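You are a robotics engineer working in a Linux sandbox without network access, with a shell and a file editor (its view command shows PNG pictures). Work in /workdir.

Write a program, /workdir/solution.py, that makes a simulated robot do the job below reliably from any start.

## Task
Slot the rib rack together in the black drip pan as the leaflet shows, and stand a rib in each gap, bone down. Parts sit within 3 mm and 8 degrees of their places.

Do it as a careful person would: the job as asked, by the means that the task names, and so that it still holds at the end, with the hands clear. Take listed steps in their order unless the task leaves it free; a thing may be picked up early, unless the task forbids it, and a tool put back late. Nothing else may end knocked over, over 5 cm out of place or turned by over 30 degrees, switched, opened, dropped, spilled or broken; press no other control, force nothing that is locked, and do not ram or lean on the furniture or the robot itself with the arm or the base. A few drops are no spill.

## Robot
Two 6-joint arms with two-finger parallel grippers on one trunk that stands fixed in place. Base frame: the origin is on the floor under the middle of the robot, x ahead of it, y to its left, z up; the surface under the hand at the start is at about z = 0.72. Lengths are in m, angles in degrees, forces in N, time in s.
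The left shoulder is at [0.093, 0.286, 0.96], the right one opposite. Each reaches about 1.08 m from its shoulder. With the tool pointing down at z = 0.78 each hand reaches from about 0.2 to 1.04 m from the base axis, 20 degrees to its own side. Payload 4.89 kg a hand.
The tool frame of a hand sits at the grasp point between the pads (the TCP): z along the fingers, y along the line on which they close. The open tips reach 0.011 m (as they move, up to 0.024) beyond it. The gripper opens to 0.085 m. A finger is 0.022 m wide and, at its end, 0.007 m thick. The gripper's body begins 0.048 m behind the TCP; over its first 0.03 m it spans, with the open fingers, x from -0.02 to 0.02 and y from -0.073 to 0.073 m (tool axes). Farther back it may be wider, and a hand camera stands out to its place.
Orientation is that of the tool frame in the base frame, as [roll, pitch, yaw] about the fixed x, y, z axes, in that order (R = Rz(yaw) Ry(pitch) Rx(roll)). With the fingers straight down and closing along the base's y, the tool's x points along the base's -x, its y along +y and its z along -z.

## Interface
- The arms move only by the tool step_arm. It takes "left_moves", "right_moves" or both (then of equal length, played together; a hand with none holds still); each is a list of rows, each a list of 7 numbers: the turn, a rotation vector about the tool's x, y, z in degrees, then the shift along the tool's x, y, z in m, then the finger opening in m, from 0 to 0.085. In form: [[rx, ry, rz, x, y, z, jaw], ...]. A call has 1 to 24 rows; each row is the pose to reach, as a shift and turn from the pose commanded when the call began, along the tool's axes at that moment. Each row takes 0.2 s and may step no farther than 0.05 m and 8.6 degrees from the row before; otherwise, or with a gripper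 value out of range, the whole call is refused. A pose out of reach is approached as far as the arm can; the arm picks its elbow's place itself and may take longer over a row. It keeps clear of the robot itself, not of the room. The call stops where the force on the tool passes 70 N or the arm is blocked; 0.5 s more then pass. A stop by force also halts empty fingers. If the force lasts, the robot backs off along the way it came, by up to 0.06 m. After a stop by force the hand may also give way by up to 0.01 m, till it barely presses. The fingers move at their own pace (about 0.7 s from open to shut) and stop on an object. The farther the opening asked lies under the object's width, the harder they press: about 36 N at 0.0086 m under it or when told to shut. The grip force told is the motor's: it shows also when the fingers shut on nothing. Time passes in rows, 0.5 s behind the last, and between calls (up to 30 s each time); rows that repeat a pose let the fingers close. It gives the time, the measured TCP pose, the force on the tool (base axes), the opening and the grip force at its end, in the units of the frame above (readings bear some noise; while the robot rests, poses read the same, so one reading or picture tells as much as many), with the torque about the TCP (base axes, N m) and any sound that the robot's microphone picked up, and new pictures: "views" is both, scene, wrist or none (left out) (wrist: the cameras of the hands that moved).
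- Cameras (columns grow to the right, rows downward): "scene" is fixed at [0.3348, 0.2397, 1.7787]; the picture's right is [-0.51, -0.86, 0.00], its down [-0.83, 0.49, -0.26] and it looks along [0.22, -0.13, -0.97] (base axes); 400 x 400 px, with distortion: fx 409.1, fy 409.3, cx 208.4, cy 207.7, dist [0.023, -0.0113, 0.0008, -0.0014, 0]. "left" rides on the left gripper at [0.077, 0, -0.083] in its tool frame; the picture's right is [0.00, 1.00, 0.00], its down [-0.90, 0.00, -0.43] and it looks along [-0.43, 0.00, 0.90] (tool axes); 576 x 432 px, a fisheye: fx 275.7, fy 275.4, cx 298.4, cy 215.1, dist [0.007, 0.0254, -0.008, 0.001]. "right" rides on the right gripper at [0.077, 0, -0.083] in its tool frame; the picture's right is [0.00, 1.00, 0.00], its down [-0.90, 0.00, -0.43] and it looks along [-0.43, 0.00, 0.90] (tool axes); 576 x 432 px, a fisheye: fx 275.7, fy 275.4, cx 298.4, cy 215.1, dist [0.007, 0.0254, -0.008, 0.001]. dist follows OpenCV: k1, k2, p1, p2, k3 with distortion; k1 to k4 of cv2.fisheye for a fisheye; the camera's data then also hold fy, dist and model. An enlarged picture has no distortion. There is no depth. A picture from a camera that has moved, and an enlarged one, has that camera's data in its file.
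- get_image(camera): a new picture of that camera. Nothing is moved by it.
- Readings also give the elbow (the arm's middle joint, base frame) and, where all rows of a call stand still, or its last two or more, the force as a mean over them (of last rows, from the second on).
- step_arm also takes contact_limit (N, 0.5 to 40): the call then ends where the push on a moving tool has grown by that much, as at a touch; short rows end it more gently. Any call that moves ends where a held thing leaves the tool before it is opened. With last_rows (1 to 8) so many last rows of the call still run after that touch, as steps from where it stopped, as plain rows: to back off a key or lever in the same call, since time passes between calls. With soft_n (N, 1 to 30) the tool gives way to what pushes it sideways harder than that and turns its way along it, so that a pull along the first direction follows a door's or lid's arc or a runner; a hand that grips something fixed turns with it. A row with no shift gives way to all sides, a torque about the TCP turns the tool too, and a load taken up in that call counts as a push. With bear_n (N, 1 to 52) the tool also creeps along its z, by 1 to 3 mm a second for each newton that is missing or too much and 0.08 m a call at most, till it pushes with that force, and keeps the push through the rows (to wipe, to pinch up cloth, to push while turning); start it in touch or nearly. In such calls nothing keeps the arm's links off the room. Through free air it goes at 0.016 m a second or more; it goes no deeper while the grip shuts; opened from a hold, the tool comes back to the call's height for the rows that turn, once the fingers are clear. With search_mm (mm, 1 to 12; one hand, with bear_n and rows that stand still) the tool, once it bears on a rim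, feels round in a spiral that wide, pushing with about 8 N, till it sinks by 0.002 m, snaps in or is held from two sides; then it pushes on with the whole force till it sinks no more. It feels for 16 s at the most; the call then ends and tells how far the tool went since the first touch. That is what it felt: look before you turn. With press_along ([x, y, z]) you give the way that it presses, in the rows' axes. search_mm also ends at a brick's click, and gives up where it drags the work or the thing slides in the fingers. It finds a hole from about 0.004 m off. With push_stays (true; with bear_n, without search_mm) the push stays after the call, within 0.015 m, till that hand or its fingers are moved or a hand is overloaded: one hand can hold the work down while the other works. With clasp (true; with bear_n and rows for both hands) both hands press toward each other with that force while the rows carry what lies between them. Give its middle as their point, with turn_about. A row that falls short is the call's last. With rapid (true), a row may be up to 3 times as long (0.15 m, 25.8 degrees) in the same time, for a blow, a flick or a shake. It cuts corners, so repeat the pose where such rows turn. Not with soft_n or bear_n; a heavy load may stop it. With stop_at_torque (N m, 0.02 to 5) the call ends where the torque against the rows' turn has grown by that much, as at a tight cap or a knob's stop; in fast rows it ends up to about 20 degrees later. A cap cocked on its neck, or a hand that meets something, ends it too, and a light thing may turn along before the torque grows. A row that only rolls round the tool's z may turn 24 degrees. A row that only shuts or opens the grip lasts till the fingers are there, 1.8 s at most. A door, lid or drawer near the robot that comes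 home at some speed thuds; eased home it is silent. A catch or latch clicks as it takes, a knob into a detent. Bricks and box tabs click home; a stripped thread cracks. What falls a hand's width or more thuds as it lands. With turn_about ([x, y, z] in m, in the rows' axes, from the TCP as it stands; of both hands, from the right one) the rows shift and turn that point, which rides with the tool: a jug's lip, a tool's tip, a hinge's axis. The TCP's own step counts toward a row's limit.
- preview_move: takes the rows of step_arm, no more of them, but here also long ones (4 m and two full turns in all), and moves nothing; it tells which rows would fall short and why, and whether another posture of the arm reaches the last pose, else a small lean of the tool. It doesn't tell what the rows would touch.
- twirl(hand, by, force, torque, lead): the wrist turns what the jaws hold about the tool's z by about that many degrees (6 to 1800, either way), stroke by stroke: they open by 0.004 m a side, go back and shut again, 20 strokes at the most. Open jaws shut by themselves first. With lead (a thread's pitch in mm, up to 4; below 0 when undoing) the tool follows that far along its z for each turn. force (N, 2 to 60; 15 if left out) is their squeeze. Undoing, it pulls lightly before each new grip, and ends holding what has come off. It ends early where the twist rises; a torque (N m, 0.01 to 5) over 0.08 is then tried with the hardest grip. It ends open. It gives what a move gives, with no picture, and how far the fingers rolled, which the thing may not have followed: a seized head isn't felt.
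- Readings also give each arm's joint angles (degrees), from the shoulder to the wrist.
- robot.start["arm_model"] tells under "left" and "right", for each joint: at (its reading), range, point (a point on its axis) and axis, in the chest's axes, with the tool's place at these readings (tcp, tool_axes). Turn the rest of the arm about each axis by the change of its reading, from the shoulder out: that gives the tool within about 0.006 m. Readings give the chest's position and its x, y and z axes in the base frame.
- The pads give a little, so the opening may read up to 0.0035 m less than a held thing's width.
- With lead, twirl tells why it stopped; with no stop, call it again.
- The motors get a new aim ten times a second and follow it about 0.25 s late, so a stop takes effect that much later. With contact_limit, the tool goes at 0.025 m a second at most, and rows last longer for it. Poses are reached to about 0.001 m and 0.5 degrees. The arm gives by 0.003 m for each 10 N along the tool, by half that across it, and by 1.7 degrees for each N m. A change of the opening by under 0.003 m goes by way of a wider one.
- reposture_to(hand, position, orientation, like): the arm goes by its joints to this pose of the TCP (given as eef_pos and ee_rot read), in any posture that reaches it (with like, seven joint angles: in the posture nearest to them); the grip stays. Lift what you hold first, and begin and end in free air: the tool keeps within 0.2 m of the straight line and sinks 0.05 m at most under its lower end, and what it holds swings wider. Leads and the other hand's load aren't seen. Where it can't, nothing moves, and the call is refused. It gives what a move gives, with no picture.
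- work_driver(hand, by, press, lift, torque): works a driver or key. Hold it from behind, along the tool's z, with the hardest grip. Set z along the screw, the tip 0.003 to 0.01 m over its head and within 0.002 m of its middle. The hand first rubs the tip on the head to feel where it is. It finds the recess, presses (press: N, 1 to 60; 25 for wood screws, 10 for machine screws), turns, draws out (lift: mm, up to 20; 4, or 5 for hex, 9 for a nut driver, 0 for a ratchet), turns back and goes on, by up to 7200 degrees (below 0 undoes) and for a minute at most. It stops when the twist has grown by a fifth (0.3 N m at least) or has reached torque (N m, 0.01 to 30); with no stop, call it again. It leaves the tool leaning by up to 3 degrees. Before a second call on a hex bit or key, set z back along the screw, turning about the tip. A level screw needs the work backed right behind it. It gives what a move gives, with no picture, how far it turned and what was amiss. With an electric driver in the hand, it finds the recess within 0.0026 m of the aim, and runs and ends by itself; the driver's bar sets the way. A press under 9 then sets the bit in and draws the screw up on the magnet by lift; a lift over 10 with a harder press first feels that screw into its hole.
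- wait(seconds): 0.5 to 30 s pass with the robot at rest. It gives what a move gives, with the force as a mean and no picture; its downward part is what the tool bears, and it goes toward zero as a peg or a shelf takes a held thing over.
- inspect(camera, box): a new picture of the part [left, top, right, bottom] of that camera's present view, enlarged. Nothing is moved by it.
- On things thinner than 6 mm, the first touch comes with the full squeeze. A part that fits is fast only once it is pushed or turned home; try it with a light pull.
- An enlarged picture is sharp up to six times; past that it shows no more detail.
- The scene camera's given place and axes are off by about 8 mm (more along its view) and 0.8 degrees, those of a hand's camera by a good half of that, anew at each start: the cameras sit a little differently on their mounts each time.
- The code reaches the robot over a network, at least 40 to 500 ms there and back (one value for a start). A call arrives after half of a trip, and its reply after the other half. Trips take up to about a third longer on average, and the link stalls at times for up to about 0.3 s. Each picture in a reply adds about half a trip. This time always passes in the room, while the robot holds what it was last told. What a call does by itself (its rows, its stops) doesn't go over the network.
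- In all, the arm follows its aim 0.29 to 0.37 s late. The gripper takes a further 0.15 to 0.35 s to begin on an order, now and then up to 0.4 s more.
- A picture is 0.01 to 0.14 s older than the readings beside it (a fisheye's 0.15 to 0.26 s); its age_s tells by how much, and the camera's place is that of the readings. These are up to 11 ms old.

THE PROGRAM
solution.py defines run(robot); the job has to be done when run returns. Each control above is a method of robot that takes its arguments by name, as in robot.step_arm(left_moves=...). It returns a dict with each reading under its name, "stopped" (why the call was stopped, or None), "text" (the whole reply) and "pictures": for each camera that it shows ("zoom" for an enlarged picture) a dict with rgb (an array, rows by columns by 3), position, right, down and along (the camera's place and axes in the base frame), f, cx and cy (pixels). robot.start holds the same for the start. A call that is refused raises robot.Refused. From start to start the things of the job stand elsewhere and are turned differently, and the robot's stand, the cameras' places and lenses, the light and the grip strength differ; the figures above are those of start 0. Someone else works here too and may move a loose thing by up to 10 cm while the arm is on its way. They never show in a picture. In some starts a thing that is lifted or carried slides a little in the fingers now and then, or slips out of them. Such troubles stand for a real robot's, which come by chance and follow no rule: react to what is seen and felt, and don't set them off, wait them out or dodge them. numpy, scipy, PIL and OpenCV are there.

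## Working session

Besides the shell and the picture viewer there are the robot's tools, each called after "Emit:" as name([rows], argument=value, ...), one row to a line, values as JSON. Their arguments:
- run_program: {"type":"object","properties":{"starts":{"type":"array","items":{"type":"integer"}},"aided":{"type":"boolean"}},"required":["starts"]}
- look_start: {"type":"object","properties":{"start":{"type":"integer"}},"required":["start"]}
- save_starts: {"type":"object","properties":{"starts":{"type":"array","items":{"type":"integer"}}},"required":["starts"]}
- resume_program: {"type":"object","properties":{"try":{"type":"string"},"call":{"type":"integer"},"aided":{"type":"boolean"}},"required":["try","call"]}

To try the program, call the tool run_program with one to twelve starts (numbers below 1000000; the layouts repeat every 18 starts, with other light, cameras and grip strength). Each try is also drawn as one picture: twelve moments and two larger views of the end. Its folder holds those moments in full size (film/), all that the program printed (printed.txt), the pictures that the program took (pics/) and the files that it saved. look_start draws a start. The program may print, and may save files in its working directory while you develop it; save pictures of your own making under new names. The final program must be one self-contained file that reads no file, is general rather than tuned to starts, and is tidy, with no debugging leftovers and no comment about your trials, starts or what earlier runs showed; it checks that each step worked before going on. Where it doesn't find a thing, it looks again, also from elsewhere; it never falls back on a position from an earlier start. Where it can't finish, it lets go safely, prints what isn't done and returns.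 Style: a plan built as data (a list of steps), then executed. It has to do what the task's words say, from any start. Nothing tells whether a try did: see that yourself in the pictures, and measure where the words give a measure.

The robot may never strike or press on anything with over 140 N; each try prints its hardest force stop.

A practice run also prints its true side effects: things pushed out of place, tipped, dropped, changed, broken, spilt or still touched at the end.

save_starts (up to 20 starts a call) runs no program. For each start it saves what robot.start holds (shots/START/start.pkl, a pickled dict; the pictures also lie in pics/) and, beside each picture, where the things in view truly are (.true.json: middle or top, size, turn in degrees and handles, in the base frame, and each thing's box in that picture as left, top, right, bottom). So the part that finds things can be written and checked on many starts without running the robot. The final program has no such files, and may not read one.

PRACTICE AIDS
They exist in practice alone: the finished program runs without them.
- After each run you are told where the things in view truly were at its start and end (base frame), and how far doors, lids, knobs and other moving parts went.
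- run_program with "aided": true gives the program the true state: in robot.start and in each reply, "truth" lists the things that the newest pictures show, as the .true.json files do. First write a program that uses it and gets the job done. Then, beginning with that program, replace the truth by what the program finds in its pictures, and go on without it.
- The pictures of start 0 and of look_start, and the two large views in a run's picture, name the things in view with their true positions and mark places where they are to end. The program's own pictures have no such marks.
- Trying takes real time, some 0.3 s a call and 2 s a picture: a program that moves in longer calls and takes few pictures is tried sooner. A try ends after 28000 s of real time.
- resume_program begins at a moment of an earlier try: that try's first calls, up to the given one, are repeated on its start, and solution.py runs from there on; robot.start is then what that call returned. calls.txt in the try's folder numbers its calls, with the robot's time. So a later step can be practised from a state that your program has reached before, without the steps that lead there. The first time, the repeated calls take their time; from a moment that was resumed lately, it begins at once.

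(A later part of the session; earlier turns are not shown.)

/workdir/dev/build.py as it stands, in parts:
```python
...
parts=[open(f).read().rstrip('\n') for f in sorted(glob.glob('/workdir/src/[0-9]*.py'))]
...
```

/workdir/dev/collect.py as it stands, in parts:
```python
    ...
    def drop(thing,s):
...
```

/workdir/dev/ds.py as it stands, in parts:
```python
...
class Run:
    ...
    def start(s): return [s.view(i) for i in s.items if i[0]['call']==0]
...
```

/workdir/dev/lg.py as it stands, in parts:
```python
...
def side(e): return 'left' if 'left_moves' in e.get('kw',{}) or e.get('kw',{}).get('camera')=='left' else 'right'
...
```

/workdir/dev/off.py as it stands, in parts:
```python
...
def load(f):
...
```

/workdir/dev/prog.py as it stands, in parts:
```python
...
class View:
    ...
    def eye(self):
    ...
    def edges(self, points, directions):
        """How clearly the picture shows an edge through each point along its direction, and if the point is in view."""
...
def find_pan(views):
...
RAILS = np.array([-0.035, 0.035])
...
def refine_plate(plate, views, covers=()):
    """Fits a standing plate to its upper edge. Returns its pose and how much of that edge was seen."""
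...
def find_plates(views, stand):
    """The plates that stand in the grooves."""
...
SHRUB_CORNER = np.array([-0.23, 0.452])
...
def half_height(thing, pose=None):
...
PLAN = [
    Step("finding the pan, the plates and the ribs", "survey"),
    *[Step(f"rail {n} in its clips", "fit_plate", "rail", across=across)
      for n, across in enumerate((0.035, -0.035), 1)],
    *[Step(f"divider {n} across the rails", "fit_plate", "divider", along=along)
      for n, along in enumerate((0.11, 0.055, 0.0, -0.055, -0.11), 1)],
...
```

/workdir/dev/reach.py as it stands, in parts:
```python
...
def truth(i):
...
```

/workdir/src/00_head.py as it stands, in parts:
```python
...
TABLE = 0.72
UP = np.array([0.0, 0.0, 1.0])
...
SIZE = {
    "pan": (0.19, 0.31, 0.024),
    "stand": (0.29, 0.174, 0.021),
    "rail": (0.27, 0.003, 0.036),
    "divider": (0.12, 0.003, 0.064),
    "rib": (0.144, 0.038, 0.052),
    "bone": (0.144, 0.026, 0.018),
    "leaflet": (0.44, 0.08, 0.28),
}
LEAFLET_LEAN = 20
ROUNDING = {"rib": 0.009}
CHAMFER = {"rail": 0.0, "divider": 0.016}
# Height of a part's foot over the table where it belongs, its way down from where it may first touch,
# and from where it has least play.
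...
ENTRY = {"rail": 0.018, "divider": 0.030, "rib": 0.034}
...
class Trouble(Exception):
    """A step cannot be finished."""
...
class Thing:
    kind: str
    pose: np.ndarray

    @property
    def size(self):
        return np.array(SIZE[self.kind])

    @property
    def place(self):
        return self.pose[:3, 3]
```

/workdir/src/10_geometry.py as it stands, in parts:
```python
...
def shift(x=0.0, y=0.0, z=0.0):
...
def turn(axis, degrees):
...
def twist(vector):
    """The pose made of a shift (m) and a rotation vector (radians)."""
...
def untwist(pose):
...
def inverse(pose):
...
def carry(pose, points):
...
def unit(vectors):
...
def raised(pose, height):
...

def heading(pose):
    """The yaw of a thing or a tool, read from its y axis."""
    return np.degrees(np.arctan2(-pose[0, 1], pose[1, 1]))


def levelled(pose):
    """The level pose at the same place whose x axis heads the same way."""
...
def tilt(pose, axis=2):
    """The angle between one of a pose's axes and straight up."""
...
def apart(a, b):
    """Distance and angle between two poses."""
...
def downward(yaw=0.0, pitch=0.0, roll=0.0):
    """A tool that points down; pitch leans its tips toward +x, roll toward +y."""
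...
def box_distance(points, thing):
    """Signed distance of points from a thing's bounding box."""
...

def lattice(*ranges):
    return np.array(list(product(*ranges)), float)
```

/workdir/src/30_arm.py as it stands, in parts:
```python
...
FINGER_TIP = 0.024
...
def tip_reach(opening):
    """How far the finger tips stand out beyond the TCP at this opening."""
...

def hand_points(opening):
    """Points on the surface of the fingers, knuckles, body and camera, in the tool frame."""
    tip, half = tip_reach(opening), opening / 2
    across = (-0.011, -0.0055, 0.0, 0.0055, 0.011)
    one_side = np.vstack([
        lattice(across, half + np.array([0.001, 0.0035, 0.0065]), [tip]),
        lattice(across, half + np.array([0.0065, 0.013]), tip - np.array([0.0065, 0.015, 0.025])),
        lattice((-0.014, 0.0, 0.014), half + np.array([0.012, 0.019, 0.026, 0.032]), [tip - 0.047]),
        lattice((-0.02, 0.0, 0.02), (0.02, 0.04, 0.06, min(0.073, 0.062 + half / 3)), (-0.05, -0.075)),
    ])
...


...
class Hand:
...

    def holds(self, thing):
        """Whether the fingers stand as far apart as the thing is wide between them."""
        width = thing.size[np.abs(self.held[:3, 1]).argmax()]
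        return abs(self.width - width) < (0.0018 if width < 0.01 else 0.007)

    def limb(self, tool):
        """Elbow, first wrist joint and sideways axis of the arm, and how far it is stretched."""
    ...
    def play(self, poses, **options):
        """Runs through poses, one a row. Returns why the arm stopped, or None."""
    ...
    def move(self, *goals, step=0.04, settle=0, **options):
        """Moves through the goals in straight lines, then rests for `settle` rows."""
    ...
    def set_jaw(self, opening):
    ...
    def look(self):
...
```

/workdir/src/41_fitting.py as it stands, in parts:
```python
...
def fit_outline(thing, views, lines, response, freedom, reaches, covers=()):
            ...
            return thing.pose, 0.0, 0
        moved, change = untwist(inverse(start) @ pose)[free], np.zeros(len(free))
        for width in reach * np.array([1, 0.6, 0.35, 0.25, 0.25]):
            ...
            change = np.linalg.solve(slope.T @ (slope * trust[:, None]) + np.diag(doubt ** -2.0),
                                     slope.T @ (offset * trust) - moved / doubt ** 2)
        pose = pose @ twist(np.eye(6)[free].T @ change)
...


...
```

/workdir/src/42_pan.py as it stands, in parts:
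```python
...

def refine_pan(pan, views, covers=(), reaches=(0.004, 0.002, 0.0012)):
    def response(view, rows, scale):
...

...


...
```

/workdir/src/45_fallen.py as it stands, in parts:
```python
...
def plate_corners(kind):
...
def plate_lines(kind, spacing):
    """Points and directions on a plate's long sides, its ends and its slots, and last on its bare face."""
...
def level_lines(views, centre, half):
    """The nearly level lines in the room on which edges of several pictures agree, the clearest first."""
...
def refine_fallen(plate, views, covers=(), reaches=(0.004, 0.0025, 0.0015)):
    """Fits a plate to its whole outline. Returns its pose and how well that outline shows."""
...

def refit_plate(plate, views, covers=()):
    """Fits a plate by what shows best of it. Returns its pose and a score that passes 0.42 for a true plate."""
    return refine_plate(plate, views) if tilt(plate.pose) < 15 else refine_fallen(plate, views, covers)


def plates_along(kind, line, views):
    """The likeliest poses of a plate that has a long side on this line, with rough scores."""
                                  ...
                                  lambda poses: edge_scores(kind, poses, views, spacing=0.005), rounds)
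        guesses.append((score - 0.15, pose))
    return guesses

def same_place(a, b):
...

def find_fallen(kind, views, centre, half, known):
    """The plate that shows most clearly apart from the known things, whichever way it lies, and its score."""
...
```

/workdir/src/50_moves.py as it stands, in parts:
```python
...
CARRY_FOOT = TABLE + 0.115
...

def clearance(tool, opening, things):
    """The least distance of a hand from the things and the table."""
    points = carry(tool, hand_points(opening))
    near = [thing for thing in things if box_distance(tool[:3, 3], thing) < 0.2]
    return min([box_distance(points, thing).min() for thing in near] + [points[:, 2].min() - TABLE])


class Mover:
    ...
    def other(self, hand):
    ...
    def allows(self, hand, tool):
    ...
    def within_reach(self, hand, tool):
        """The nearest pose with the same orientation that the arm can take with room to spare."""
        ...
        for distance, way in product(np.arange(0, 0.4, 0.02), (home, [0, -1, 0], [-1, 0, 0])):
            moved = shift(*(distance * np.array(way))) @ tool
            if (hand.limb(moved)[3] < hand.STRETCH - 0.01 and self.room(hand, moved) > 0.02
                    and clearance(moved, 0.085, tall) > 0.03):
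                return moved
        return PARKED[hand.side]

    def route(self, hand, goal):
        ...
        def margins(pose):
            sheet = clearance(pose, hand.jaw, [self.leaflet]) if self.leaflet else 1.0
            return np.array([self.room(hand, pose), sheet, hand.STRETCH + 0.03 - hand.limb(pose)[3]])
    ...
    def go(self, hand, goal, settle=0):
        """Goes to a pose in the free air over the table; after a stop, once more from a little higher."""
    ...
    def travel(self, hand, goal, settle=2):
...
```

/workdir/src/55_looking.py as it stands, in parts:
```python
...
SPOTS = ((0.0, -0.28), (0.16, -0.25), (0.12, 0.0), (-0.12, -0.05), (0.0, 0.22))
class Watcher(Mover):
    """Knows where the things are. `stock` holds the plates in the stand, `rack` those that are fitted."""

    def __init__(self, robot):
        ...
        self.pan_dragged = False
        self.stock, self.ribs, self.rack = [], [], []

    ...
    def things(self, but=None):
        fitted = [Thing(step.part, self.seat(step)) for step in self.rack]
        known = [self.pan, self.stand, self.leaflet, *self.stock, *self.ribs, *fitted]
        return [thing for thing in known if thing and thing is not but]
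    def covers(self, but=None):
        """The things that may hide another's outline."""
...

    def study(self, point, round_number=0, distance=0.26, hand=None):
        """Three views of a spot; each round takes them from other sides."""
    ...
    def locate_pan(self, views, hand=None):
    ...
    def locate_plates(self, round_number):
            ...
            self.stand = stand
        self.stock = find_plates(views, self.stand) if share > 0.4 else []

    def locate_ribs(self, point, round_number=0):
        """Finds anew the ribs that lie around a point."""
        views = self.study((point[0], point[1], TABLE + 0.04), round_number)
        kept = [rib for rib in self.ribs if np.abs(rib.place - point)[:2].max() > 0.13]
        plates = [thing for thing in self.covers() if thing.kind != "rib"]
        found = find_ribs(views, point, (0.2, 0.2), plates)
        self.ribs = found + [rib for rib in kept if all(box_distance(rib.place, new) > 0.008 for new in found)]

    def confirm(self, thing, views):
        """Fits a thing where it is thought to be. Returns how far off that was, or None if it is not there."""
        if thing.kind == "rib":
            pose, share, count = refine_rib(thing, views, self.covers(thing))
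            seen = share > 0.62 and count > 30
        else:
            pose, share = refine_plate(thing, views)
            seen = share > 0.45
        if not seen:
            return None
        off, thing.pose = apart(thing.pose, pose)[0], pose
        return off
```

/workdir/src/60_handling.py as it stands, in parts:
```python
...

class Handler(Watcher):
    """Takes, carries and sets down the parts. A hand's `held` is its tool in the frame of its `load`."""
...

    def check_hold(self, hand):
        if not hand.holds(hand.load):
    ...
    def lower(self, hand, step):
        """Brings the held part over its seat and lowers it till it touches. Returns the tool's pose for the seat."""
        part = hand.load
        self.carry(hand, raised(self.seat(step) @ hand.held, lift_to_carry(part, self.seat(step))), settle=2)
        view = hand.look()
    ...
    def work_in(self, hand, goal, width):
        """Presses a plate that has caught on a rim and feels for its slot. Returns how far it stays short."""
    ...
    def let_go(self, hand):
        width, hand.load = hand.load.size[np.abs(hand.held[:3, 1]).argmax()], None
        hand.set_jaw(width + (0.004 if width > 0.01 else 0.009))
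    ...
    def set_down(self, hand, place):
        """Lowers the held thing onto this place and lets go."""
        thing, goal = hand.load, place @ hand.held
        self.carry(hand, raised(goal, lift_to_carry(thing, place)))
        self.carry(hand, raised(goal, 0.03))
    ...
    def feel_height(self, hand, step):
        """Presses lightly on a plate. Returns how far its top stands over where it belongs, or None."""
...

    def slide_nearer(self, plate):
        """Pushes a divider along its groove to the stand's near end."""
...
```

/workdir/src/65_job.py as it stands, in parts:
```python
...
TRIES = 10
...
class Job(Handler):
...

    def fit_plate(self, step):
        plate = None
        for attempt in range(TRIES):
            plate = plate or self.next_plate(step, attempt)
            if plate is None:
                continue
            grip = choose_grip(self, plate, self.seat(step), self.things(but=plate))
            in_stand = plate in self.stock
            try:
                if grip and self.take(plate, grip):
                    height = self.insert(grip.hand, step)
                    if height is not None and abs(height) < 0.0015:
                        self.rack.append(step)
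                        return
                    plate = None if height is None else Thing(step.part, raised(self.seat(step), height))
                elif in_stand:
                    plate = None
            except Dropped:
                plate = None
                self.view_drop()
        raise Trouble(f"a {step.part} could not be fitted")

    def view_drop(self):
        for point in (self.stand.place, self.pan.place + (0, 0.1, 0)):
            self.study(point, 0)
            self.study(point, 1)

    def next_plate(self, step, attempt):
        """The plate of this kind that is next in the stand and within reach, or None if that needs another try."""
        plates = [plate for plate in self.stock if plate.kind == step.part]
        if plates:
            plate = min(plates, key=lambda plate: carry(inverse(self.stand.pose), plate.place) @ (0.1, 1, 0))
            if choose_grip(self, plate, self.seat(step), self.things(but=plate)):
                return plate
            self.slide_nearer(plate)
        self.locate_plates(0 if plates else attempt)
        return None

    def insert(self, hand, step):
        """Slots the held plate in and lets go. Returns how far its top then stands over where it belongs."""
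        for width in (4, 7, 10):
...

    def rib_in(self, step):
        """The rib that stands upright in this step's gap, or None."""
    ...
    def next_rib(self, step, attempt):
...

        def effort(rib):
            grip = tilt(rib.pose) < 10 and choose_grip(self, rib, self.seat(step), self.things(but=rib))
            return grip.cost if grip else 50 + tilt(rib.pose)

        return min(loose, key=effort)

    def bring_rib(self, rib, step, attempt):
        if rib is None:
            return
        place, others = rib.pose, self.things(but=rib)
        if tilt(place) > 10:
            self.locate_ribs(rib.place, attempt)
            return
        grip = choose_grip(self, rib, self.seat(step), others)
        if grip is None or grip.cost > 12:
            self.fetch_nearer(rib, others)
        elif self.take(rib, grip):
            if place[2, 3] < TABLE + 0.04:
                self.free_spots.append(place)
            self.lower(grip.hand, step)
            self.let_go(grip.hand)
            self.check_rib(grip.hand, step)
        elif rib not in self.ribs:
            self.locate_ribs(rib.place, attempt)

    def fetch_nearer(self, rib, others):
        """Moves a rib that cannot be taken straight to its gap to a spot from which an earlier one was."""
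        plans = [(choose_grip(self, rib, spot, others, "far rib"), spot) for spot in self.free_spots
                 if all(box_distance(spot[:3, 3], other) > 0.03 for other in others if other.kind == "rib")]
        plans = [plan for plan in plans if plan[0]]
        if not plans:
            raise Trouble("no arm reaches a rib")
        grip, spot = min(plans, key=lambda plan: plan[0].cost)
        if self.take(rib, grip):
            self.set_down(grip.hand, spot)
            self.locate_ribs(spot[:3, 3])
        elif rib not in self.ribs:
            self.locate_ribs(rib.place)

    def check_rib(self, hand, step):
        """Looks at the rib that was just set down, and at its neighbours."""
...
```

```bash
cd /workdir; cp -r src /tmp/src_before_recovery; python3 - <<'E'
import re
def sub(f,a,b,n=1):
    s=open(f).read(); assert s.count(a)>=1,(f,a); open(f,'w').write(s.replace(a,b) if n==0 else s.replace(a,b,n))
sub('src/00_head.py','''    "leaflet": (0.44, 0.08, 0.28),
''','''    "leaflet": (0.44, 0.08, 0.28),
    "long rim": (0.01, 0.31, 0.024),
    "short rim": (0.19, 0.01, 0.024),
    "clip": (0.016, 0.022, 0.02),
    "gripper": (0.04, 0.146, 0.174),
''')
sub('src/00_head.py','''    @property
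    def place(self):
        return self.pose[:3, 3]
''','''    @property
    def place(self):
        return self.pose[:3, 3]

    def at(self, pose):
        return Thing(self.kind, pose)
''')
sub('src/10_geometry.py','''def heading(pose):''','''def moved(pose, way):
    return shift(*way) @ pose


def sweep(pose, way):
    """Poses close together on a straight way."""
    return [moved(pose, share * way) for share in np.linspace(0, 1, int(np.linalg.norm(way) / 0.003) + 2)]


def heading(pose):''')
sub('src/41_fitting.py','moved, change = untwist','drift, change = untwist'); sub('src/41_fitting.py','- moved / doubt','- drift / doubt')
sub('src/42_pan.py','''def refine_pan(''','''def pan_pieces(pan):
    """What stands up from the pan's floor."""
    places = [("long rim", 0.09 * sign, 0) for sign in (1, -1)] + [("short rim", 0, 0.15 * sign) for sign in (1, -1)]
    places += [("clip", x, y) for x, y in product(RAILS, (0.129, -0.129))]
    return [Thing(kind, pan.pose @ shift(x, y)) for kind, x, y in places]


def refine_pan(''')
s=open('src/45_fallen.py').read()
i=s.index('def refit_plate'); j=s.index('def plates_along')
s=s[:i]+'''def refit_plate(plate, views, covers=()):
    """Fits a plate by what shows best of it: the upper edge if it stands, else its outline."""
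    return refine_plate(plate, views) if tilt(plate.pose) < 15 else refine_fallen(plate, views, covers)


'''+s[j:]
i=s.index('def find_fallen')
s=s[:i]+'''def overlaps(plate, others):
    """Whether a good part of a plate lies where other plates are."""
    face = carry(plate.pose, plate_lines(plate.kind, 0.012)[-1][0])
    return np.any([box_distance(face, other) < 0.003 for other in others], axis=0).mean() > 0.15 if others else False


def find_fallen(kind, views, centre, covers):
    """The plate that shows most clearly near a centre apart from the known things, whichever way it lies, or None."""
    plates = [thing for thing in covers if thing.kind in CHAMFER]
    guesses = [guess for line in level_lines(views, centre, 0.18)
               if all(box_distance(line, plate).max() > 0.003 for plate in plates)
               for guess in plates_along(kind, line, views)]
    best, least, tried = None, 0.42, []
    for _, guess in sorted(guesses, key=lambda guess: -guess[0]):
        if len(tried) < 20 and not any(same_place(guess, other) for other in tried):
            tried.append(guess)
            pose, score = refit_plate(Thing(kind, guess), views, covers)
            # An upper edge alone is more easily mistaken than a whole outline.
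            score -= 0.28 * (tilt(guess) < 15)
            if score > least and not overlaps(Thing(kind, pose), plates):
                best, least = Thing(kind, pose), score
    return best
'''
s=s.replace('guesses.append((score - 0.15, pose))','guesses.append((score - 0.28, pose))')
open('src/45_fallen.py','w').write(s)

sub('src/30_arm.py','''    def holds(self, thing):
        """Whether the fingers stand as far apart as the thing is wide between them."""
        width = thing.size[np.abs(self.held[:3, 1]).argmax()]
        return abs(self.width - width) < (0.0018 if width < 0.01 else 0.007)
''','''    def span(self, thing):
        """How wide a thing is between the pads."""
        return thing.size[np.abs(self.held[:3, 1]).argmax()]

    def holds(self, thing):
        return abs(self.width - self.span(thing)) < (0.0018 if self.span(thing) < 0.01 else 0.007)
''')
sub('src/30_arm.py','def hand_points(opening):','@cache\ndef hand_points(opening):')
sub('src/50_moves.py','''def clearance(tool, opening, things):
    """The least distance of a hand from the things and the table."""
    points = carry(tool, hand_points(opening))
    near = [thing for thing in things if box_distance(tool[:3, 3], thing) < 0.2]
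    return min([box_distance(points, thing).min() for thing in near] + [points[:, 2].min() - TABLE])
''','''def clearance(tools, opening, things):
    """The least distance of a hand from the things and the table, in any of these poses."""
    points = np.vstack([carry(tool, hand_points(opening)) for tool in tools])
    least = points[:, 2].min() - TABLE
    for thing in things:
        low = points[:, 2] < thing.place[2] + half_height(thing) + least
        least = box_distance(points[low], thing).min(initial=least)
    return least
''')
sub('src/50_moves.py','''            moved = shift(*(distance * np.array(way))) @ tool
            if (hand.limb(moved)[3] < hand.STRETCH - 0.01 and self.room(hand, moved) > 0.02
                    and clearance(moved, 0.085, tall) > 0.03):
                return moved
''','''            pose = moved(tool, distance * np.array(way))
            if (hand.limb(pose)[3] < hand.STRETCH - 0.01 and self.room(hand, pose) > 0.02
                    and clearance([pose], 0.085, tall) > 0.03):
                return pose
''')
sub('src/50_moves.py','clearance(pose, hand.jaw, [self.leaflet])','clearance([pose], hand.jaw, [self.leaflet])')
sub('src/10_geometry.py','''def lattice(''','''def half_height(thing):
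    return np.abs(thing.pose[2, :3]) @ thing.size / 2


def lattice(''')

sub('src/55_looking.py','''    """Knows where the things are. `stock` holds the plates in the stand, `rack` those that are fitted."""''',
'''    """Knows where the things are: the plates in the stand (`stock`), fitted (`rack`) or elsewhere (`strays`)."""''')
sub('src/55_looking.py','self.stock, self.ribs, self.rack = [], [], []','self.stock, self.strays, self.ribs, self.rack = [], [], [], []')
sub('src/55_looking.py','known = [self.pan, self.stand, self.leaflet, *self.stock, *self.ribs, *fitted]','known = [*pan_pieces(self.pan), self.stand, self.leaflet, *self.stock, *self.strays, *self.ribs, *fitted]')
sub('src/55_looking.py','''        self.stock = find_plates(views, self.stand) if share > 0.4 else []
''','''        self.stock = find_plates(views, self.stand) if share > 0.4 else []
        self.strays = [plate for plate in self.strays if not overlaps(plate, self.stock)]

    def missing(self, kind):
        """How many plates of a kind are not accounted for."""
        wanted = [step for step in PLAN if step.part == kind and step not in self.rack]
        return len(wanted) - sum(plate.kind == kind for plate in self.stock + self.strays)

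    def locate_strays(self, kind, point):
        """Finds the missing plates that lie around a point."""
        point = np.array([point[0], point[1], TABLE + 0.03])
        views = self.study(point, 0, 0.28) + self.study(point, 1, 0.28)
        while self.missing(kind) > 0:
            plate = find_fallen(kind, views, point, [self.stand, *self.covers()])
            if plate is None:
                return
            self.strays.append(plate)

    def gather(self, kind, near):
        """Looks for the plates of a kind till all are accounted for: in the stand, near a point, then everywhere."""
        spots = [near, self.stand.place, self.pan.place, *(self.pan.place + (*spot, 0) for spot in SPOTS)]
        for round_number, spot in enumerate(spots):
            if round_number < 3:
                self.locate_plates(round_number)
            if self.missing(kind) > 0:
                if round_number == 0:
                    with suppress(Trouble):
                        self.locate_pan([])
                self.locate_strays(kind, spot)
            if self.missing(kind) <= 0:
                return
''')
sub('src/55_looking.py','''            pose, share = refine_plate(thing, views)
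            seen = share > 0.45
''','''            pose, share = refit_plate(thing, views, self.covers(thing))
            seen = share > (0.45 if tilt(thing.pose) < 15 else 0.38)
''')
E
cat > src/57_grips.py <<'E'
# ---------------------------------------------------------------- choosing a grip or a push

# The ways in which a part may be gripped, the plainest first: lean along and across it, place along it, depth, opening.
GRIPS = {
    "rail": ((0, 12, -12, 24), (0,), (0, 0.015, -0.015, 0.03, -0.03), (0.018, 0.014), (0.018,)),
    "divider": ((0, 15, 30, 38, 45), (0,), (0, -0.012, -0.024), (0.028, 0.022), (0.02,)),
    "rib": ((0, 15, -15, 28, -28), (0,), (0, 0.02, -0.02), (0.016, 0.013), (0.06, 0.052, 0.046)),
    "far rib": ((0, 15, -15, 28, -28), (0, 10, -10, 18, -18, 25, -25), (0, 0.02, -0.02), (0.032, 0.026),
                (0.07, 0.06, 0.052)),
    "stray rail": ((0, 15), (0,), (0, 0.022, -0.022, 0.036, -0.036, 0.05, -0.05), (0.018, 0.013), (0.018, 0.012)),
    "stray divider": ((0, 15, 30), (0,), (0, 0.022, -0.022, 0.034, -0.034), (0.028, 0.02, 0.015), (0.02, 0.014)),
    "stray rib": ((0, 15, -15, 28, -28), (0,), (0, 0.022, -0.022), (0.016, 0.013), (0.066, 0.056, 0.048)),
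    "lying rail": ((0,), (0,), (0.028, -0.028, 0.04, -0.04, 0.014, -0.014, 0), (0,), (0.048, 0.043)),
    "lying divider": ((0,), (0,), (0.028, -0.028, 0.016, -0.016), (0,), (0.075, 0.071)),
    "lying rib": ((0, 15, 28), (0,), (0.028, -0.028, 0.04, -0.04), (0.026, 0.02), (0.076, 0.066, 0.06)),
}
# Where over the pan a part may pass from hand to hand: shift ahead, shift to the left, yaw.
STATIONS = [(x, y, yaw) for yaw in (0, 35, -35) for x, y in ((0, 0), (-0.07, -0.05), (-0.07, -0.16))]


@dataclass
class Grip:
    """`local` is the tool in the thing's frame, and `up` the way in that frame from which it comes.

    `goal` is where the grip brings the thing, `reverse` says that it arrives end for end, and `then`
    is the grip with which the other hand takes it over there.
    """

    hand: Hand
    local: np.ndarray
    up: np.ndarray
    opening: float
    goal: np.ndarray
    reverse: bool
    cost: float
    then: "Grip" = None

    def tool(self, thing, short=0.0):
        return thing.pose @ moved(self.local, short * self.up)


def grip_pose(size, pitch, roll, offset, depth):
    """The tool in a thing's frame, with its lowest finger corner `depth` under the thing's top."""
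    lean = downward(0, pitch, roll)
    tips = carry(lean, lattice((-0.011, 0.011), (-size[1] / 2, size[1] / 2), [tip_reach(size[1])]))
    return shift(offset - 0.012 * lean[0, 2], -0.012 * lean[1, 2], size[2] / 2 - depth - tips[:, 2].min()) @ lean


def lift_to_carry(thing):
    """How far a thing has to rise to pass over everything on the table."""
    return max(CARRY_FOOT - thing.place[2] + half_height(thing), 0.05)


def cheapest(plans):
    return min(filter(None, plans), key=lambda plan: plan.cost, default=None)


def squared(found, planned):
    """The planned hold of a thing, moved and leaned in the pads' plane to where the tool was found."""
    error = untwist(inverse(planned) @ found)
    return planned @ twist(error * [1, 0, 1, 0, 1, 0])


@dataclass
class Push:
    hand: Hand
    thing: Thing
    tool: np.ndarray
    stroke: np.ndarray
    cost: float = 0.0


class Planner(Watcher):
    """Chooses how to get hold of a part."""

    def choose_grip(self, thing, goal, others, ways, side=0, hands=None):
        """The plainest grip with which one arm can take the thing and bring it to the goal, or None.

        `side` turns the grip about the thing's length, for a thing that does not stand the right way up.
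        """
        ways, face = GRIPS[ways], turn("x", side)
        size = thing.size[[0, 2, 1]] if side % 180 else thing.size
        options = sorted(((pitch / 25) ** 2 + 0.1 * (pitch < 0) + abs(roll) / 7 + abs(abs(offset) - ways[2][0]) / 0.015
                          + (ways[3][0] - depth) / 0.006 + (ways[4][0] - opening) / 0.012,
                          pitch, roll, offset, depth, opening) for pitch, roll, offset, depth, opening in product(*ways))
        rises, best = (lift_to_carry(thing), lift_to_carry(thing.at(goal))), None
        for (cost, *shape, opening), half_turn in product(options, (0, 180)):
            if best and cost >= best.cost:
                break
            local = face @ turn("z", half_turn) @ grip_pose(size, *shape)
            take, gap = thing.pose @ local, None
            for hand, reverse in product(hands or self.hands.values(), (False, True)):
                put = goal @ turn("z", 180 * reverse) @ local
                poses = [take, put, raised(take, rises[0]), raised(put, rises[1])]
                yaws = np.abs([heading(take), heading(put)])
                if (yaws.max() > (150 if side else 125) or max(take[2, 2], put[2, 2]) > -0.5
                        or not all(self.allows(hand, pose) for pose in poses)):
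                    continue
                if gap is None:
                    gap = clearance(sweep(take, 0.03 * (thing.pose @ face)[:3, 2]), opening, others)
                least = min(gap, clearance([put], round(size[1] + 0.004, 4), others) + 0.003)
                room = min(self.room(hand, pose) for pose in poses)
                total = (cost + max(0.02 - room, 0) / 0.015 + max(0.004 - least, 0) / 0.001 + yaws.sum() / 400
                         + 0.3 * hand.parked)
                if least > 0 and (best is None or total < best.cost):
                    best = Grip(hand, local, face[:3, 2], opening, goal, reverse, total)
        return best

    def choose_turn(self, thing, goal, others, side):
        """The grips with which a thing on its side is stood up: it passes from hand to hand, leaning halfway."""
        best = None
        for number, (x, y, yaw) in enumerate(STATIONS):
            for giver in self.hands.values():
                if best and best.cost < 4 + 0.3 * number:
                    return best
                station = shift(*(self.pan.place[:2] + (x, y)), CARRY_FOOT + 0.04) @ turn("z", yaw)
                station = station @ turn("x", 45 * giver.outward)
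                grip = self.choose_grip(thing, station, others, "lying " + thing.kind, side, [giver])
                if grip:
                    tool = station @ turn("z", 180 * grip.reverse) @ grip.local
                    body = Thing("gripper", tool @ shift(z=FINGER_TIP - SIZE["gripper"][2] / 2))
                    grip.then = self.choose_grip(thing.at(station @ turn("z", 180 * grip.reverse)), goal,
                                                 [body, *others], "stray " + thing.kind, 0, [self.other(giver)])
                if grip and grip.then:
                    grip.cost += grip.then.cost + 0.3 * number
                    best = cheapest([best, grip])
        return best

    def plan_grip(self, thing, goal, others=None):
        """The best way to bring a part to its goal however it lies, or None."""
        others = self.things(but=thing) if others is None else others
        if tilt(thing.pose) < 5 and thing not in self.strays:
            return self.choose_grip(thing, goal, others, thing.kind)
        direct = tilt(thing.pose) < 58 and self.choose_grip(thing, goal, others, "stray " + thing.kind)
        return direct or cheapest(self.choose_turn(thing, goal, others, side) for side in (90, -90)
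                                  if tilt(thing.pose @ turn("x", side)) < 50)

    def choose_push(self, thing, others, way, spots):
        """The plainest pose from which a shut hand can push the thing this way at one of the spots, or None."""
        ahead, bearing = unit(way), np.degrees(np.arctan2(way[1], way[0]))
        for pitch, gap, spot, yaw in product((0, -28, 28, -38, 38, -48, 48), (0.02, 0.03), spots,
                                             (90, -90, 0, 180, 65, -65, 115, -115, 45, -45, 135, -135)):
            tip = spot - gap * ahead + (0.011 * abs(np.sin(np.radians(pitch))) - 0.002) * UP
            tool = shift(*tip) @ downward(bearing + yaw, pitch) @ shift(z=-FINGER_TIP)
            stroke = way + (gap - 0.01) * ahead
            poses = [raised(pose, rise) for pose in (tool, moved(tool, stroke)) for rise in (0, 0.08)]
            hands = [hand for hand in self.hands.values() if all(self.allows(hand, pose) for pose in poses)]
            if (hands and abs(heading(tool)) < 150
                    and clearance(sweep(raised(tool, 0.005), 0.045 * UP), 0, [thing, *others]) > 0.003
                    and clearance(sweep(raised(tool, 0.005), stroke), 0, others) > 0.003):
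                return Push(max(hands, key=lambda hand: self.room(hand, tool)), thing, tool, stroke)
        return None

    def slides_freely(self, thing, others, way):
        """Whether a thing can slide this way without running into another or toward the table's edges."""
        body = lattice(np.linspace(-0.5, 0.5, 41), (-0.4, 0.4), np.linspace(-0.45, 0.45, 9)) * thing.size
        path = np.array([carry(pose, body) for pose in sweep(thing.pose, way)])
        gaps = [box_distance(path, other).min(axis=1) for other in others if box_distance(thing.place, other) < 0.3]
        before, after = (np.abs(place - self.pan.place) - (0.14, 0.3, 1) for place in (thing.place, thing.place + way))
        return (all(gap.min() > min(gap[0], 0.004) - 0.003 for gap in gaps)
                and (after <= np.maximum(before, 0) + 0.005).all())

    def plan_push(self, thing, goal):
        """The push after which a part is easiest to grip; failing that, one that makes it lie differently."""
        others, half, best = self.things(but=thing), thing.size / 2, None
        axes = [0] + [axis for axis in (1, 2) if abs(thing.pose[2, axis]) < 0.5 and half[axis] > 0.01]
        for distance, axis, sign in product((0.025, 0.04, 0.06, 0.1, 0.15), axes, (1, -1)):
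            way = distance * unit(sign * thing.pose[:3, axis] * [1, 1, 0])
            if best and best.cost < distance / 0.06 or not self.slides_freely(thing, others, way):
                continue
            asides = [(0, 0, -share * half[2]) for share in (0, 0.4, 0.7)] if axis == 0 else lattice((0, 0.02, -0.02), [0], [0])
            push = self.choose_push(thing, others, way, carry(thing.pose, asides - sign * half * np.eye(3)[axis]))
            if push:
                after = thing.at(moved(thing.pose, way))
                on_stand = [(np.abs(carry(inverse(self.stand.pose), place)[:2]) < self.stand.size[:2] / 2 - 0.015).all()
                            for place in (thing.place, after.place)]
                grip = on_stand[0] == on_stand[1] and self.plan_grip(after, goal, others)
                push.cost = grip.cost + distance / 0.06 if grip else 30 + abs(distance - 0.06)
                best = cheapest([best, push])
        return best
E
python3 - <<'E'
s=open('/workdir/src/60_handling.py').read()
i=s.index('class Handler'); j=s.index('    def check_hold')
s=s[:i]+'''class Handler(Planner):
    """Takes, carries and sets down the parts. A hand's `held` is its tool in the frame of its `load`."""

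    def knows(self, thing):
        return thing in self.stock + self.strays + self.ribs

    def forget(self, thing):
        for group in (self.stock, self.strays, self.ribs):
            if thing in group:
                group.remove(thing)

    def take(self, thing, grip):
        """Looks at the thing from ever nearer, grips it and lifts it. Returns the hand that has it then, or None."""
        hand, views = grip.hand, []
        over = raised(grip.tool(thing, 0.04), lift_to_carry(thing) - 0.06)
        hand.jaw = max(grip.opening, 0.05)
        for pose in [self.within_reach(hand, shift(y=-0.09) @ over)] * (thing.kind != "rib") + [over]:
            self.travel(hand, pose)
            views.append(hand.look())
        off = self.confirm(thing, views)
        if off is not None and off < 0.012:
            hand.jaw = grip.opening
            hand.move(grip.tool(thing, 0.04), settle=2)
            off = self.confirm(thing, views + [hand.look()])
            if off is not None and off < 0.004 and self.close_on(thing, grip):
                self.lift(thing, grip)
                return self.hand_over(hand, grip) if grip.then else hand
            hand.move(grip.tool(thing, 0.04), step=0.012)
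            hand.move(raised(hand.aim, max(over[2, 3] - hand.aim[2, 3], 0)))
        if off is None:
            self.forget(thing)
        return None

    def close_on(self, thing, grip):
        """Brings the fingers round a thing and shuts them. Returns whether they hold it."""
        hand, flat = grip.hand, np.abs(grip.up) @ thing.size < 0.01
        hand.move(grip.tool(thing, 0.034))
        # A plate that lies flat is pinched by its edges, with the finger tips on whatever bears it.
        touched = hand.move(grip.tool(thing), step=0.005, contact_limit=6)
        if flat and not touched:
            hand.move(grip.tool(thing, -0.009), step=0.002, contact_limit=3)
        if touched and not (flat and apart(hand.measured, grip.tool(thing))[0] < 0.003):
            return False
        hand.held = grip.local
        hand.set_jaw(max(hand.span(thing) - 0.012, 0))
        if not hand.holds(thing):
            hand.set_jaw(grip.opening)
            return False
        # The pads centre the thing and square it to themselves; along them it stays where it was.
        hand.held = turn("z", 180 * grip.reverse) @ squared(inverse(thing.pose) @ hand.measured, grip.local)
        return True

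    def lift(self, thing, grip):
        hand, out = grip.hand, 0.02 * thing.pose[:3, :3] @ grip.up
        hand.load, rise = thing, lift_to_carry(thing)
        thing.pose = thing.pose @ turn("z", 180 * grip.reverse)
        self.forget(thing)
        hand.move(moved(hand.aim, out), step=0.01)
        self.carry(hand, raised(hand.aim, rise - out[2]))

    def hand_over(self, giver, grip):
        """Passes the held thing to the other hand, which grips it from its top. Returns that hand."""
        taker = grip.then.hand
        self.carry(giver, grip.goal @ giver.held, settle=2)
        for _ in range(3):
            thing = giver.load.at(giver.measured @ inverse(giver.held))
            taker.jaw = grip.then.opening
            self.go(taker, grip.then.tool(thing, 0.09))
            held = self.close_on(thing, grip.then)
            if held:
                break
            taker.move(grip.then.tool(thing, 0.09), step=0.015)
            giver.play([giver.aim])
            self.check_hold(giver)
        else:
            raise Trouble("a part does not pass from hand to hand")
        taker.load, giver.load = thing.at(grip.then.goal), None
        giver.set_jaw(grip.opening)
        giver.move(giver.aim @ shift(z=-0.03), step=0.01)
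        giver.move(giver.aim @ shift(z=-0.08))
        return taker

'''+s[j:]
s=s.replace("lift_to_carry(part, self.seat(step))","lift_to_carry(part.at(self.seat(step)))").replace("lift_to_carry(thing, place)","lift_to_carry(thing.at(place))")
s=s.replace("width, hand.load = hand.load.size[np.abs(hand.held[:3, 1]).argmax()], None","width, hand.load = hand.span(hand.load), None")
i=s.index('    def slide_nearer')
s=s[:i]+'''    def shove(self, push):
        """Pushes a thing along with the shut fingers, as far as it goes easily."""
        hand, tool = push.hand, push.tool
        hand.jaw = 0.0
        self.travel(hand, raised(tool, max(CARRY_FOOT + 0.02 - tool[2, 3], 0.08)))
        hand.move(raised(tool, 0.045))
        if hand.move(tool, step=0.005, contact_limit=5):
            hand.move(raised(hand.aim, 0.001))
        if hand.aim[2, 3] < tool[2, 3] + 0.005:
            hand.move(moved(hand.aim, push.stroke), step=0.005, contact_limit=6)
            hand.move(moved(hand.aim, -0.006 * unit(push.stroke)))
        hand.move(raised(hand.aim, 0.09))
        self.forget(push.thing)
        return push.thing.place + push.stroke
'''
open('/workdir/src/60_handling.py','w').write(s)

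s=open('/workdir/src/65_job.py').read()
i=s.index('    def fit_plate'); j=s.index('    def rib_in')
s=s[:i]+'''    def fit_plate(self, step):
        for _ in range(TRIES):
            try:
                hand = self.fetch_plate(step)
                if hand and self.insert(hand, step):
                    return
            except Dropped as drop:
                self.gather(step.part, drop.place)
        raise Trouble(f"a {step.part} could not be fitted")

    def plates_for(self, step):
        """The plates that may go to this seat, in the order of the stand; one that lies in the pan has to go first."""
        stock = sorted(self.stock, key=lambda plate: carry(inverse(self.stand.pose), plate.place) @ (0.1, 1, 0))
        plates = [plate for plate in stock + self.strays if plate.kind == step.part]
        inside = [plate for plate in plates if plate in self.strays and
                  (np.abs(carry(inverse(self.pan.pose) @ plate.pose, plate_corners(plate.kind)))[:, :2].min(axis=0)
                   < (0.07, 0.15)).all()]
        return inside or plates

    def fetch_plate(self, step):
        """Takes the next plate that can be gripped, or else shifts one. Returns the hand that holds it, or None."""
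        plates, seat = self.plates_for(step), self.seat(step)
        for plate in plates:
            grip = self.plan_grip(plate, seat)
            if grip:
                hand = self.take(plate, grip)
                if not hand and not self.knows(plate):
                    self.gather(step.part, plate.place)
                return hand
        push = cheapest(self.plan_push(plate, seat) for plate in plates[:1] + plates[1:][-1:])
        near = self.shove(push) if push else (plates or [self.stand])[-1].place
        self.strays = [plate for plate in self.strays if np.linalg.norm(plate.place - near) > 0.15]
        self.gather(step.part, near)
        return None

    def insert(self, hand, step):
        """Slots the held plate in, lets go and feels for its top. Returns whether it sits where it belongs."""
        for width in (4, 7, 10):
            if self.work_in(hand, self.lower(hand, step), width) < ENTRY[step.part] - 0.004:
                break
            self.carry(hand, raised(hand.aim, 0.06))
            self.locate_pan([], hand)
        else:
            raise Trouble(f"a {step.part} does not go in")
        self.let_go(hand)
        if self.pan_dragged:
            hand.move(raised(hand.aim, 0.05))
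            self.locate_pan([], hand)
        height = self.feel_height(hand, step)
        if height is None:
            self.gather(step.part, self.seat(step)[:3, 3])
        elif abs(height) > 0.0015:
            self.strays.append(Thing(step.part, raised(self.seat(step), height)))
        else:
            self.rack.append(step)
        return step in self.rack

'''+s[j:]
i=s.index('        def effort(rib)'); j=s.index('    def check_rib')
s=s[:i]+'''        def effort(rib):
            grip = tilt(rib.pose) < 58 and self.plan_grip(rib, self.seat(step))
            in_the_way = box_distance(rib.place, self.pan.at(self.pan.pose @ shift(z=0.07))) < 0.02
            return (grip.cost if grip else 50 + tilt(rib.pose)) - 300 * in_the_way

        return min(loose, key=effort)

    def bring_rib(self, rib, step, attempt):
        if rib is None:
            return
        place, grip = rib.pose, self.plan_grip(rib, self.seat(step))
        if grip is None:
            self.locate_ribs(self.rearrange(rib, step), attempt)
            return
        hand = self.take(rib, grip)
        if hand:
            if place[2, 3] < TABLE + 0.04 and tilt(place) < 5:
                self.free_spots.append(place)
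            self.lower(hand, step)
            self.let_go(hand)
            self.check_rib(hand, step)
        elif not self.knows(rib):
            self.locate_ribs(rib.place, attempt)

    def rearrange(self, rib, step):
        """Moves a rib that cannot be taken straight to its gap. Returns where to look for it then.

        It is set down where an earlier one stood, tipped onto its side if it is upside down, or pushed along.
        """
        others = self.things(but=rib)
        spots = [spot for spot in self.free_spots + [levelled(rib.pose)] * (tilt(rib.pose) > 130)
                 if all(box_distance(spot[:3, 3], other) > 0.03 for other in others if other.kind == "rib")]
        if tilt(rib.pose) > 130:
            goals = [raised(spot, 0.004) @ turn("x", roll) for spot in spots for roll in (132, -132)]
            grip = cheapest(self.choose_grip(rib, goal, others, "stray rib", 180) for goal in goals)
        else:
            grip = tilt(rib.pose) < 20 and cheapest(self.choose_grip(rib, spot, others, "far rib") for spot in spots)
        if grip:
            if self.take(rib, grip):
                self.set_down(grip.hand, grip.goal)
            return rib.place
        push = self.plan_push(rib, self.seat(step))
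        return self.shove(push) if push else rib.place

'''+s[j:]
open('/workdir/src/65_job.py','w').write(s)
E
python3 dev/build.py
```

```text
1918 lines
```

```bash
cd /workdir; python3 - <<'E'
def sub(f,a,b,n=1):
    s=open(f).read(); assert s.count(a)>=1,(f,a); open(f,'w').write(s.replace(a,b) if n==0 else s.replace(a,b,n))
sub('src/57_grips.py','''                    grip.then = self.choose_grip(thing.at(station @ turn("z", 180 * grip.reverse)), goal,
                                                 [body, *others], "stray " + thing.kind, 0, [self.other(giver)])
''','''                    grip.then = self.choose_grip(thing.at(station), goal, [body, *others], "stray " + thing.kind,
                                                 0, [self.other(giver)])
''')
sub('src/57_grips.py','''        body = lattice(np.linspace(-0.5, 0.5, 41), (-0.4, 0.4), np.linspace(-0.45, 0.45, 9)) * thing.size
        path = np.array([carry(pose, body) for pose in sweep(thing.pose, way)])
''','''        path = np.array([body_points(thing.at(pose)) for pose in sweep(thing.pose, way)])
''')
sub('src/10_geometry.py','''def lattice(*ranges):
    return np.array(list(product(*ranges)), float)
''','''def lattice(*ranges):
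    return np.array(list(product(*ranges)), float)


def body_points(thing):
    return carry(thing.pose, thing.size * lattice(np.linspace(-0.5, 0.5, 41), (-0.4, 0.4), np.linspace(-0.45, 0.45, 9)))
''')
sub('src/45_fallen.py','''    face = carry(plate.pose, plate_lines(plate.kind, 0.012)[-1][0])
    return np.any([box_distance(face, other) < 0.003 for other in others], axis=0).mean() > 0.15 if others else False
''','''    return sum((box_distance(body_points(plate), other) < 0.003).mean() for other in others) > 0.2
''')
sub('src/00_head.py','''    "gripper":''','''    "rack": (0.13, 0.29, 0.2),
    "gripper":''')
sub('src/55_looking.py','''    def study(''','''    def in_the_way(self, thing):
        """Whether a loose part lies where the rack belongs."""
        return box_distance(body_points(thing), Thing("rack", self.pan.pose)).min() < 0

    def study(''')
sub('src/65_job.py','''        inside = [plate for plate in plates if plate in self.strays and
                  (np.abs(carry(inverse(self.pan.pose) @ plate.pose, plate_corners(plate.kind)))[:, :2].min(axis=0)
                   < (0.07, 0.15)).all()]
        return inside or plates
''','''        return [plate for plate in plates if self.in_the_way(plate)] or plates
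''')
sub('src/65_job.py','''        push = cheapest(self.plan_push(plate, seat) for plate in plates[:1] + plates[1:][-1:])
        near = self.shove(push) if push else (plates or [self.stand])[-1].place
''','''        plates.sort(key=lambda plate: plate in self.stock)
        push = next(filter(None, (self.plan_push(plate, seat) for plate in plates)), None)
        near = self.shove(push) if push else (plates or [self.stand])[0].place
''')
sub('src/65_job.py','''            in_the_way = box_distance(rib.place, self.pan.at(self.pan.pose @ shift(z=0.07))) < 0.02
            return (grip.cost if grip else 50 + tilt(rib.pose)) - 300 * in_the_way
''','''            return (grip.cost if grip else 50 + tilt(rib.pose)) - 300 * self.in_the_way(rib)
''')
sub('src/60_handling.py','''        over = raised(grip.tool(thing, 0.04), lift_to_carry(thing) - 0.06)
''','''        over = grip.tool(thing, 0.04)
        over = raised(over, max(lift_to_carry(thing) - 0.06, CARRY_FOOT - TABLE - clearance([over], 0.05, []), 0.01))
''')
sub('src/60_handling.py','''        if flat and not touched:
            hand.move(grip.tool(thing, -0.009), step=0.002, contact_limit=3)
        if touched and not (flat and apart(hand.measured, grip.tool(thing))[0] < 0.003):
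            return False
        hand.held = grip.local
''','''        if touched and not (flat and apart(hand.measured, grip.tool(thing))[0] < 0.003):
            return False
        hand.held = grip.local
        if flat and (touched or hand.move(grip.tool(thing, -0.009), step=0.002, contact_limit=3)):
            hand.move(hand.aim @ shift(z=tip_reach(grip.opening) - tip_reach(hand.span(thing)) + 0.001))
''')
sub('src/60_handling.py','''        # A plate that lies flat is pinched by its edges, with the finger tips on whatever bears it.
        touched = hand.move(grip.tool(thing), step=0.005, contact_limit=6)
''','''        touched = hand.move(grip.tool(thing), step=0.005, contact_limit=6)
''')
sub('src/60_handling.py','''        if flat and (touched or''','''        # A flat plate is pinched by its edges: the tips feel for what bears it, and grow longer as they shut.
        if flat and (touched or''')
sub('src/57_grips.py','''        rises, best''','''        rises, best''')
E
cat > dev/offline.py <<'E'
from ds import *
from reach import truth
class R: pass
_ST={}
def stands():
    if not _ST:
        for d in sorted(glob.glob('/workdir/runs/01[4-9]_*')):
            if not os.path.exists(d+'/log.pkl'): continue
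            n=int(d.split('start')[1])%18
            for e in pickle.load(open(d+'/log.pkl','rb')):
                T=things(e.get('truth',[]))
                if n not in _ST and sum(t.kind in('rail','divider') for t in T)==7 and any(t.kind=='stand' for t in T): _ST[n]=T
    return _ST
def job(i):
    r=R(); r.start=pickle.load(open(f'/workdir/shots/{i}/start.pkl','rb')); j=Job(r)
    T=things([t for t in truth(i) if 'centre' in t]); g=lambda k:[t for t in T if t.kind==k]
    j.pan=(g('pan') or [find_pan(j.first_views)[0]])[0]; j.stand=(g('stand') or [None])[0]; j.ribs=g('rib'); j.shrub=j.pan.place[:2]+SHRUB_CORNER
    j.leaflet=Thing('leaflet',shift(j.pan.place[0]+0.24,j.pan.place[1],TABLE)@turn('z',90)@turn('x',20)@shift(0,-0.04,0.14))
    j.stock=g('rail')+g('divider')
    if j.stand is not None and len(j.stock)<7:
        j.stock=[Thing('rail',j.stand.pose@shift(0,y,0.0155)) for y in(-0.07,-0.035)]+[Thing('divider',j.stand.pose@shift(x,y,0.0295)) for x,y in((-.076,0),(.076,0),(-.076,.035),(.076,.035),(-.076,.07))]
    return j
def regular(i):
    j=job(i); out=[]; t0=time.time()
    if j.stand is None: return f'{i} no stand'
    for st in PLAN:
        if st.action!='fit_plate': continue
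        for _ in range(2):
            P=j.plates_for(st); g=None
            for p in P:
                g=j.plan_grip(p,j.seat(st))
                if g: break
            if g: out.append(f"{g.hand.side[0]}{g.cost:.1f}"); j.forget(p); j.rack.append(st); break
            u=j.plan_push(P[0],j.seat(st))
            if not u: out.append('NOPUSH'); break
            out.append(f"[{u.hand.side[0]} {np.linalg.norm(u.stroke)*1000:.0f} t{180-tilt(u.tool):.0f} h{heading(u.tool):.0f} {u.cost:.1f}]"); P[0].pose=moved(P[0].pose,u.stroke-0.01*unit(u.stroke))
    loose=list(j.ribs); out.append('|')
    for st in gaps():
        gs=[(j.plan_grip(r,j.seat(st)),r) for r in loose]
        if not gs: break
        g,r=min(gs,key=lambda x:x[0].cost if x[0] else 99); loose.remove(r)
        out.append(f"{g.hand.side[0]}{g.cost:.1f}" if g else 'none'+str(r.place[:2])); r.pose=j.seat(st)
    return ' '.join([str(i),str(j.pan.place[:2]),*out,f'{time.time()-t0:.0f}s'])
if __name__=='__main__':
    from multiprocessing import Pool
    with Pool(2) as p:
        for l in p.imap(regular,range(18)): print(l)
E
python3 dev/build.py; cd dev; export OMP_NUM_THREADS=1 OPENBLAS_NUM_THREADS=1; time python3 offline.py
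```

```text
1923 lines
0 [0.71 0.04] l0.2 l1.4 r0.4 r4.9 l0.4 l0.4 [l 160 t28 h-88 3.0] l0.5 | r0.2 r0.2 r0.2 r0.2 1s
1 [ 0.76 -0.01] l0.2 l2.1 r0.4 r5.7 r0.4 r1.5 [l 160 t28 h-82 2.9] r0.4 | r0.2 r0.2 r0.2 r0.6 1s
2 [ 0.76 -0.01] l0.2 l2.7 r0.4 r1.5 l1.5 [l 160 t28 h-109 2.9] r0.4 [l 160 t28 h-84 4.0] r1.5 | r0.2 r0.2 r0.2 r1.5 2s
3 no stand
4 [ 0.76 -0.06] r0.2 r0.9 r0.0 r1.4 r0.4 r2.3 r0.4 | r0.2 r0.2 r0.2 r0.5 0s
5 [ 0.76 -0.06] r0.2 r1.5 r0.0 r2.2 r0.4 r3.2 r0.4 | r0.2 r0.2 r0.2 none[ 1.   -0.26] 0s
6 [ 0.76 -0.01] l0.2 l1.0 r0.4 r3.1 r0.4 r4.8 r1.4 | r0.2 r0.2 r0.2 r0.5 0s
7 [0.76 0.09] l0.2 l0.9 l0.4 l2.8 l0.4 l5.7 l0.4 | l0.2 r0.2 r0.2 r0.2 0s
8 [ 0.76 -0.02] l0.2 r1.5 r0.4 r3.1 r0.4 l0.8 [l 160 t28 h-90 2.9] r0.4 | r0.2 r0.2 r0.2 r0.2 1s
9 [ 0.76 -0.21] r0.2 r0.9 r0.0 r0.0 r0.0 r0.4 r0.0 | r0.2 r0.2 r0.2 r0.2 0s
10 [0.76 0.04] l0.2 l1.3 r1.4 l1.4 l1.4 [l 160 t28 h-93 3.9] r1.4 [l 70 t28 h-93 6.2] l5.2 | r0.2 r0.2 r0.2 r1.4 2s
11 [ 0.76 -0.11] r0.5 r1.7 r0.4 r2.3 r0.4 r4.8 r1.2 | r0.1 r0.2 r0.2 r0.6 0s
12 [ 0.76 -0.01] l0.2 l2.2 r1.4 r3.9 l3.8 [l 160 t28 h-117 3.9] r1.4 [l 70 t28 h-117 30.0] [l 110 t28 h-92 4.8] | r0.2 r0.2 r0.2 r0.4 2s
13 [ 0.71 -0.11] r0.2 r0.9 r0.0 r1.5 r0.0 r1.5 r0.0 | r0.2 r0.2 r0.2 r0.2 0s
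14 [ 0.76 -0.01] r0.2 r1.5 r0.4 r3.1 l0.6 l0.4 [l 70 t28 h-94 3.3] r2.3 | r0.1 r0.2 r1.4 r2.8 1s
15 [0.71 0.04] l0.2 l0.9 r0.4 r5.6 r1.4 l1.4 [l 160 t28 h-90 3.9] r1.4 | r0.1 r0.2 r0.2 r0.5 1s
16 [ 0.76 -0.01] l0.2 l1.7 r1.2 r1.5 r2.3 [l 110 t28 h-110 3.1] r1.5 [l 160 t28 h-110 4.0] r1.5 | r0.2 r0.2 r0.2 r1.4 2s
17 [ 0.76 -0.01] l0.2 r2.3 r0.4 r3.9 l1.1 l0.8 [l 70 t28 h-93 4.1] r3.1 | r0.2 l2.8 r3.6 r0.2 5s
real	0m13.638s
user	0m21.731s
sys	0m0.520s
```

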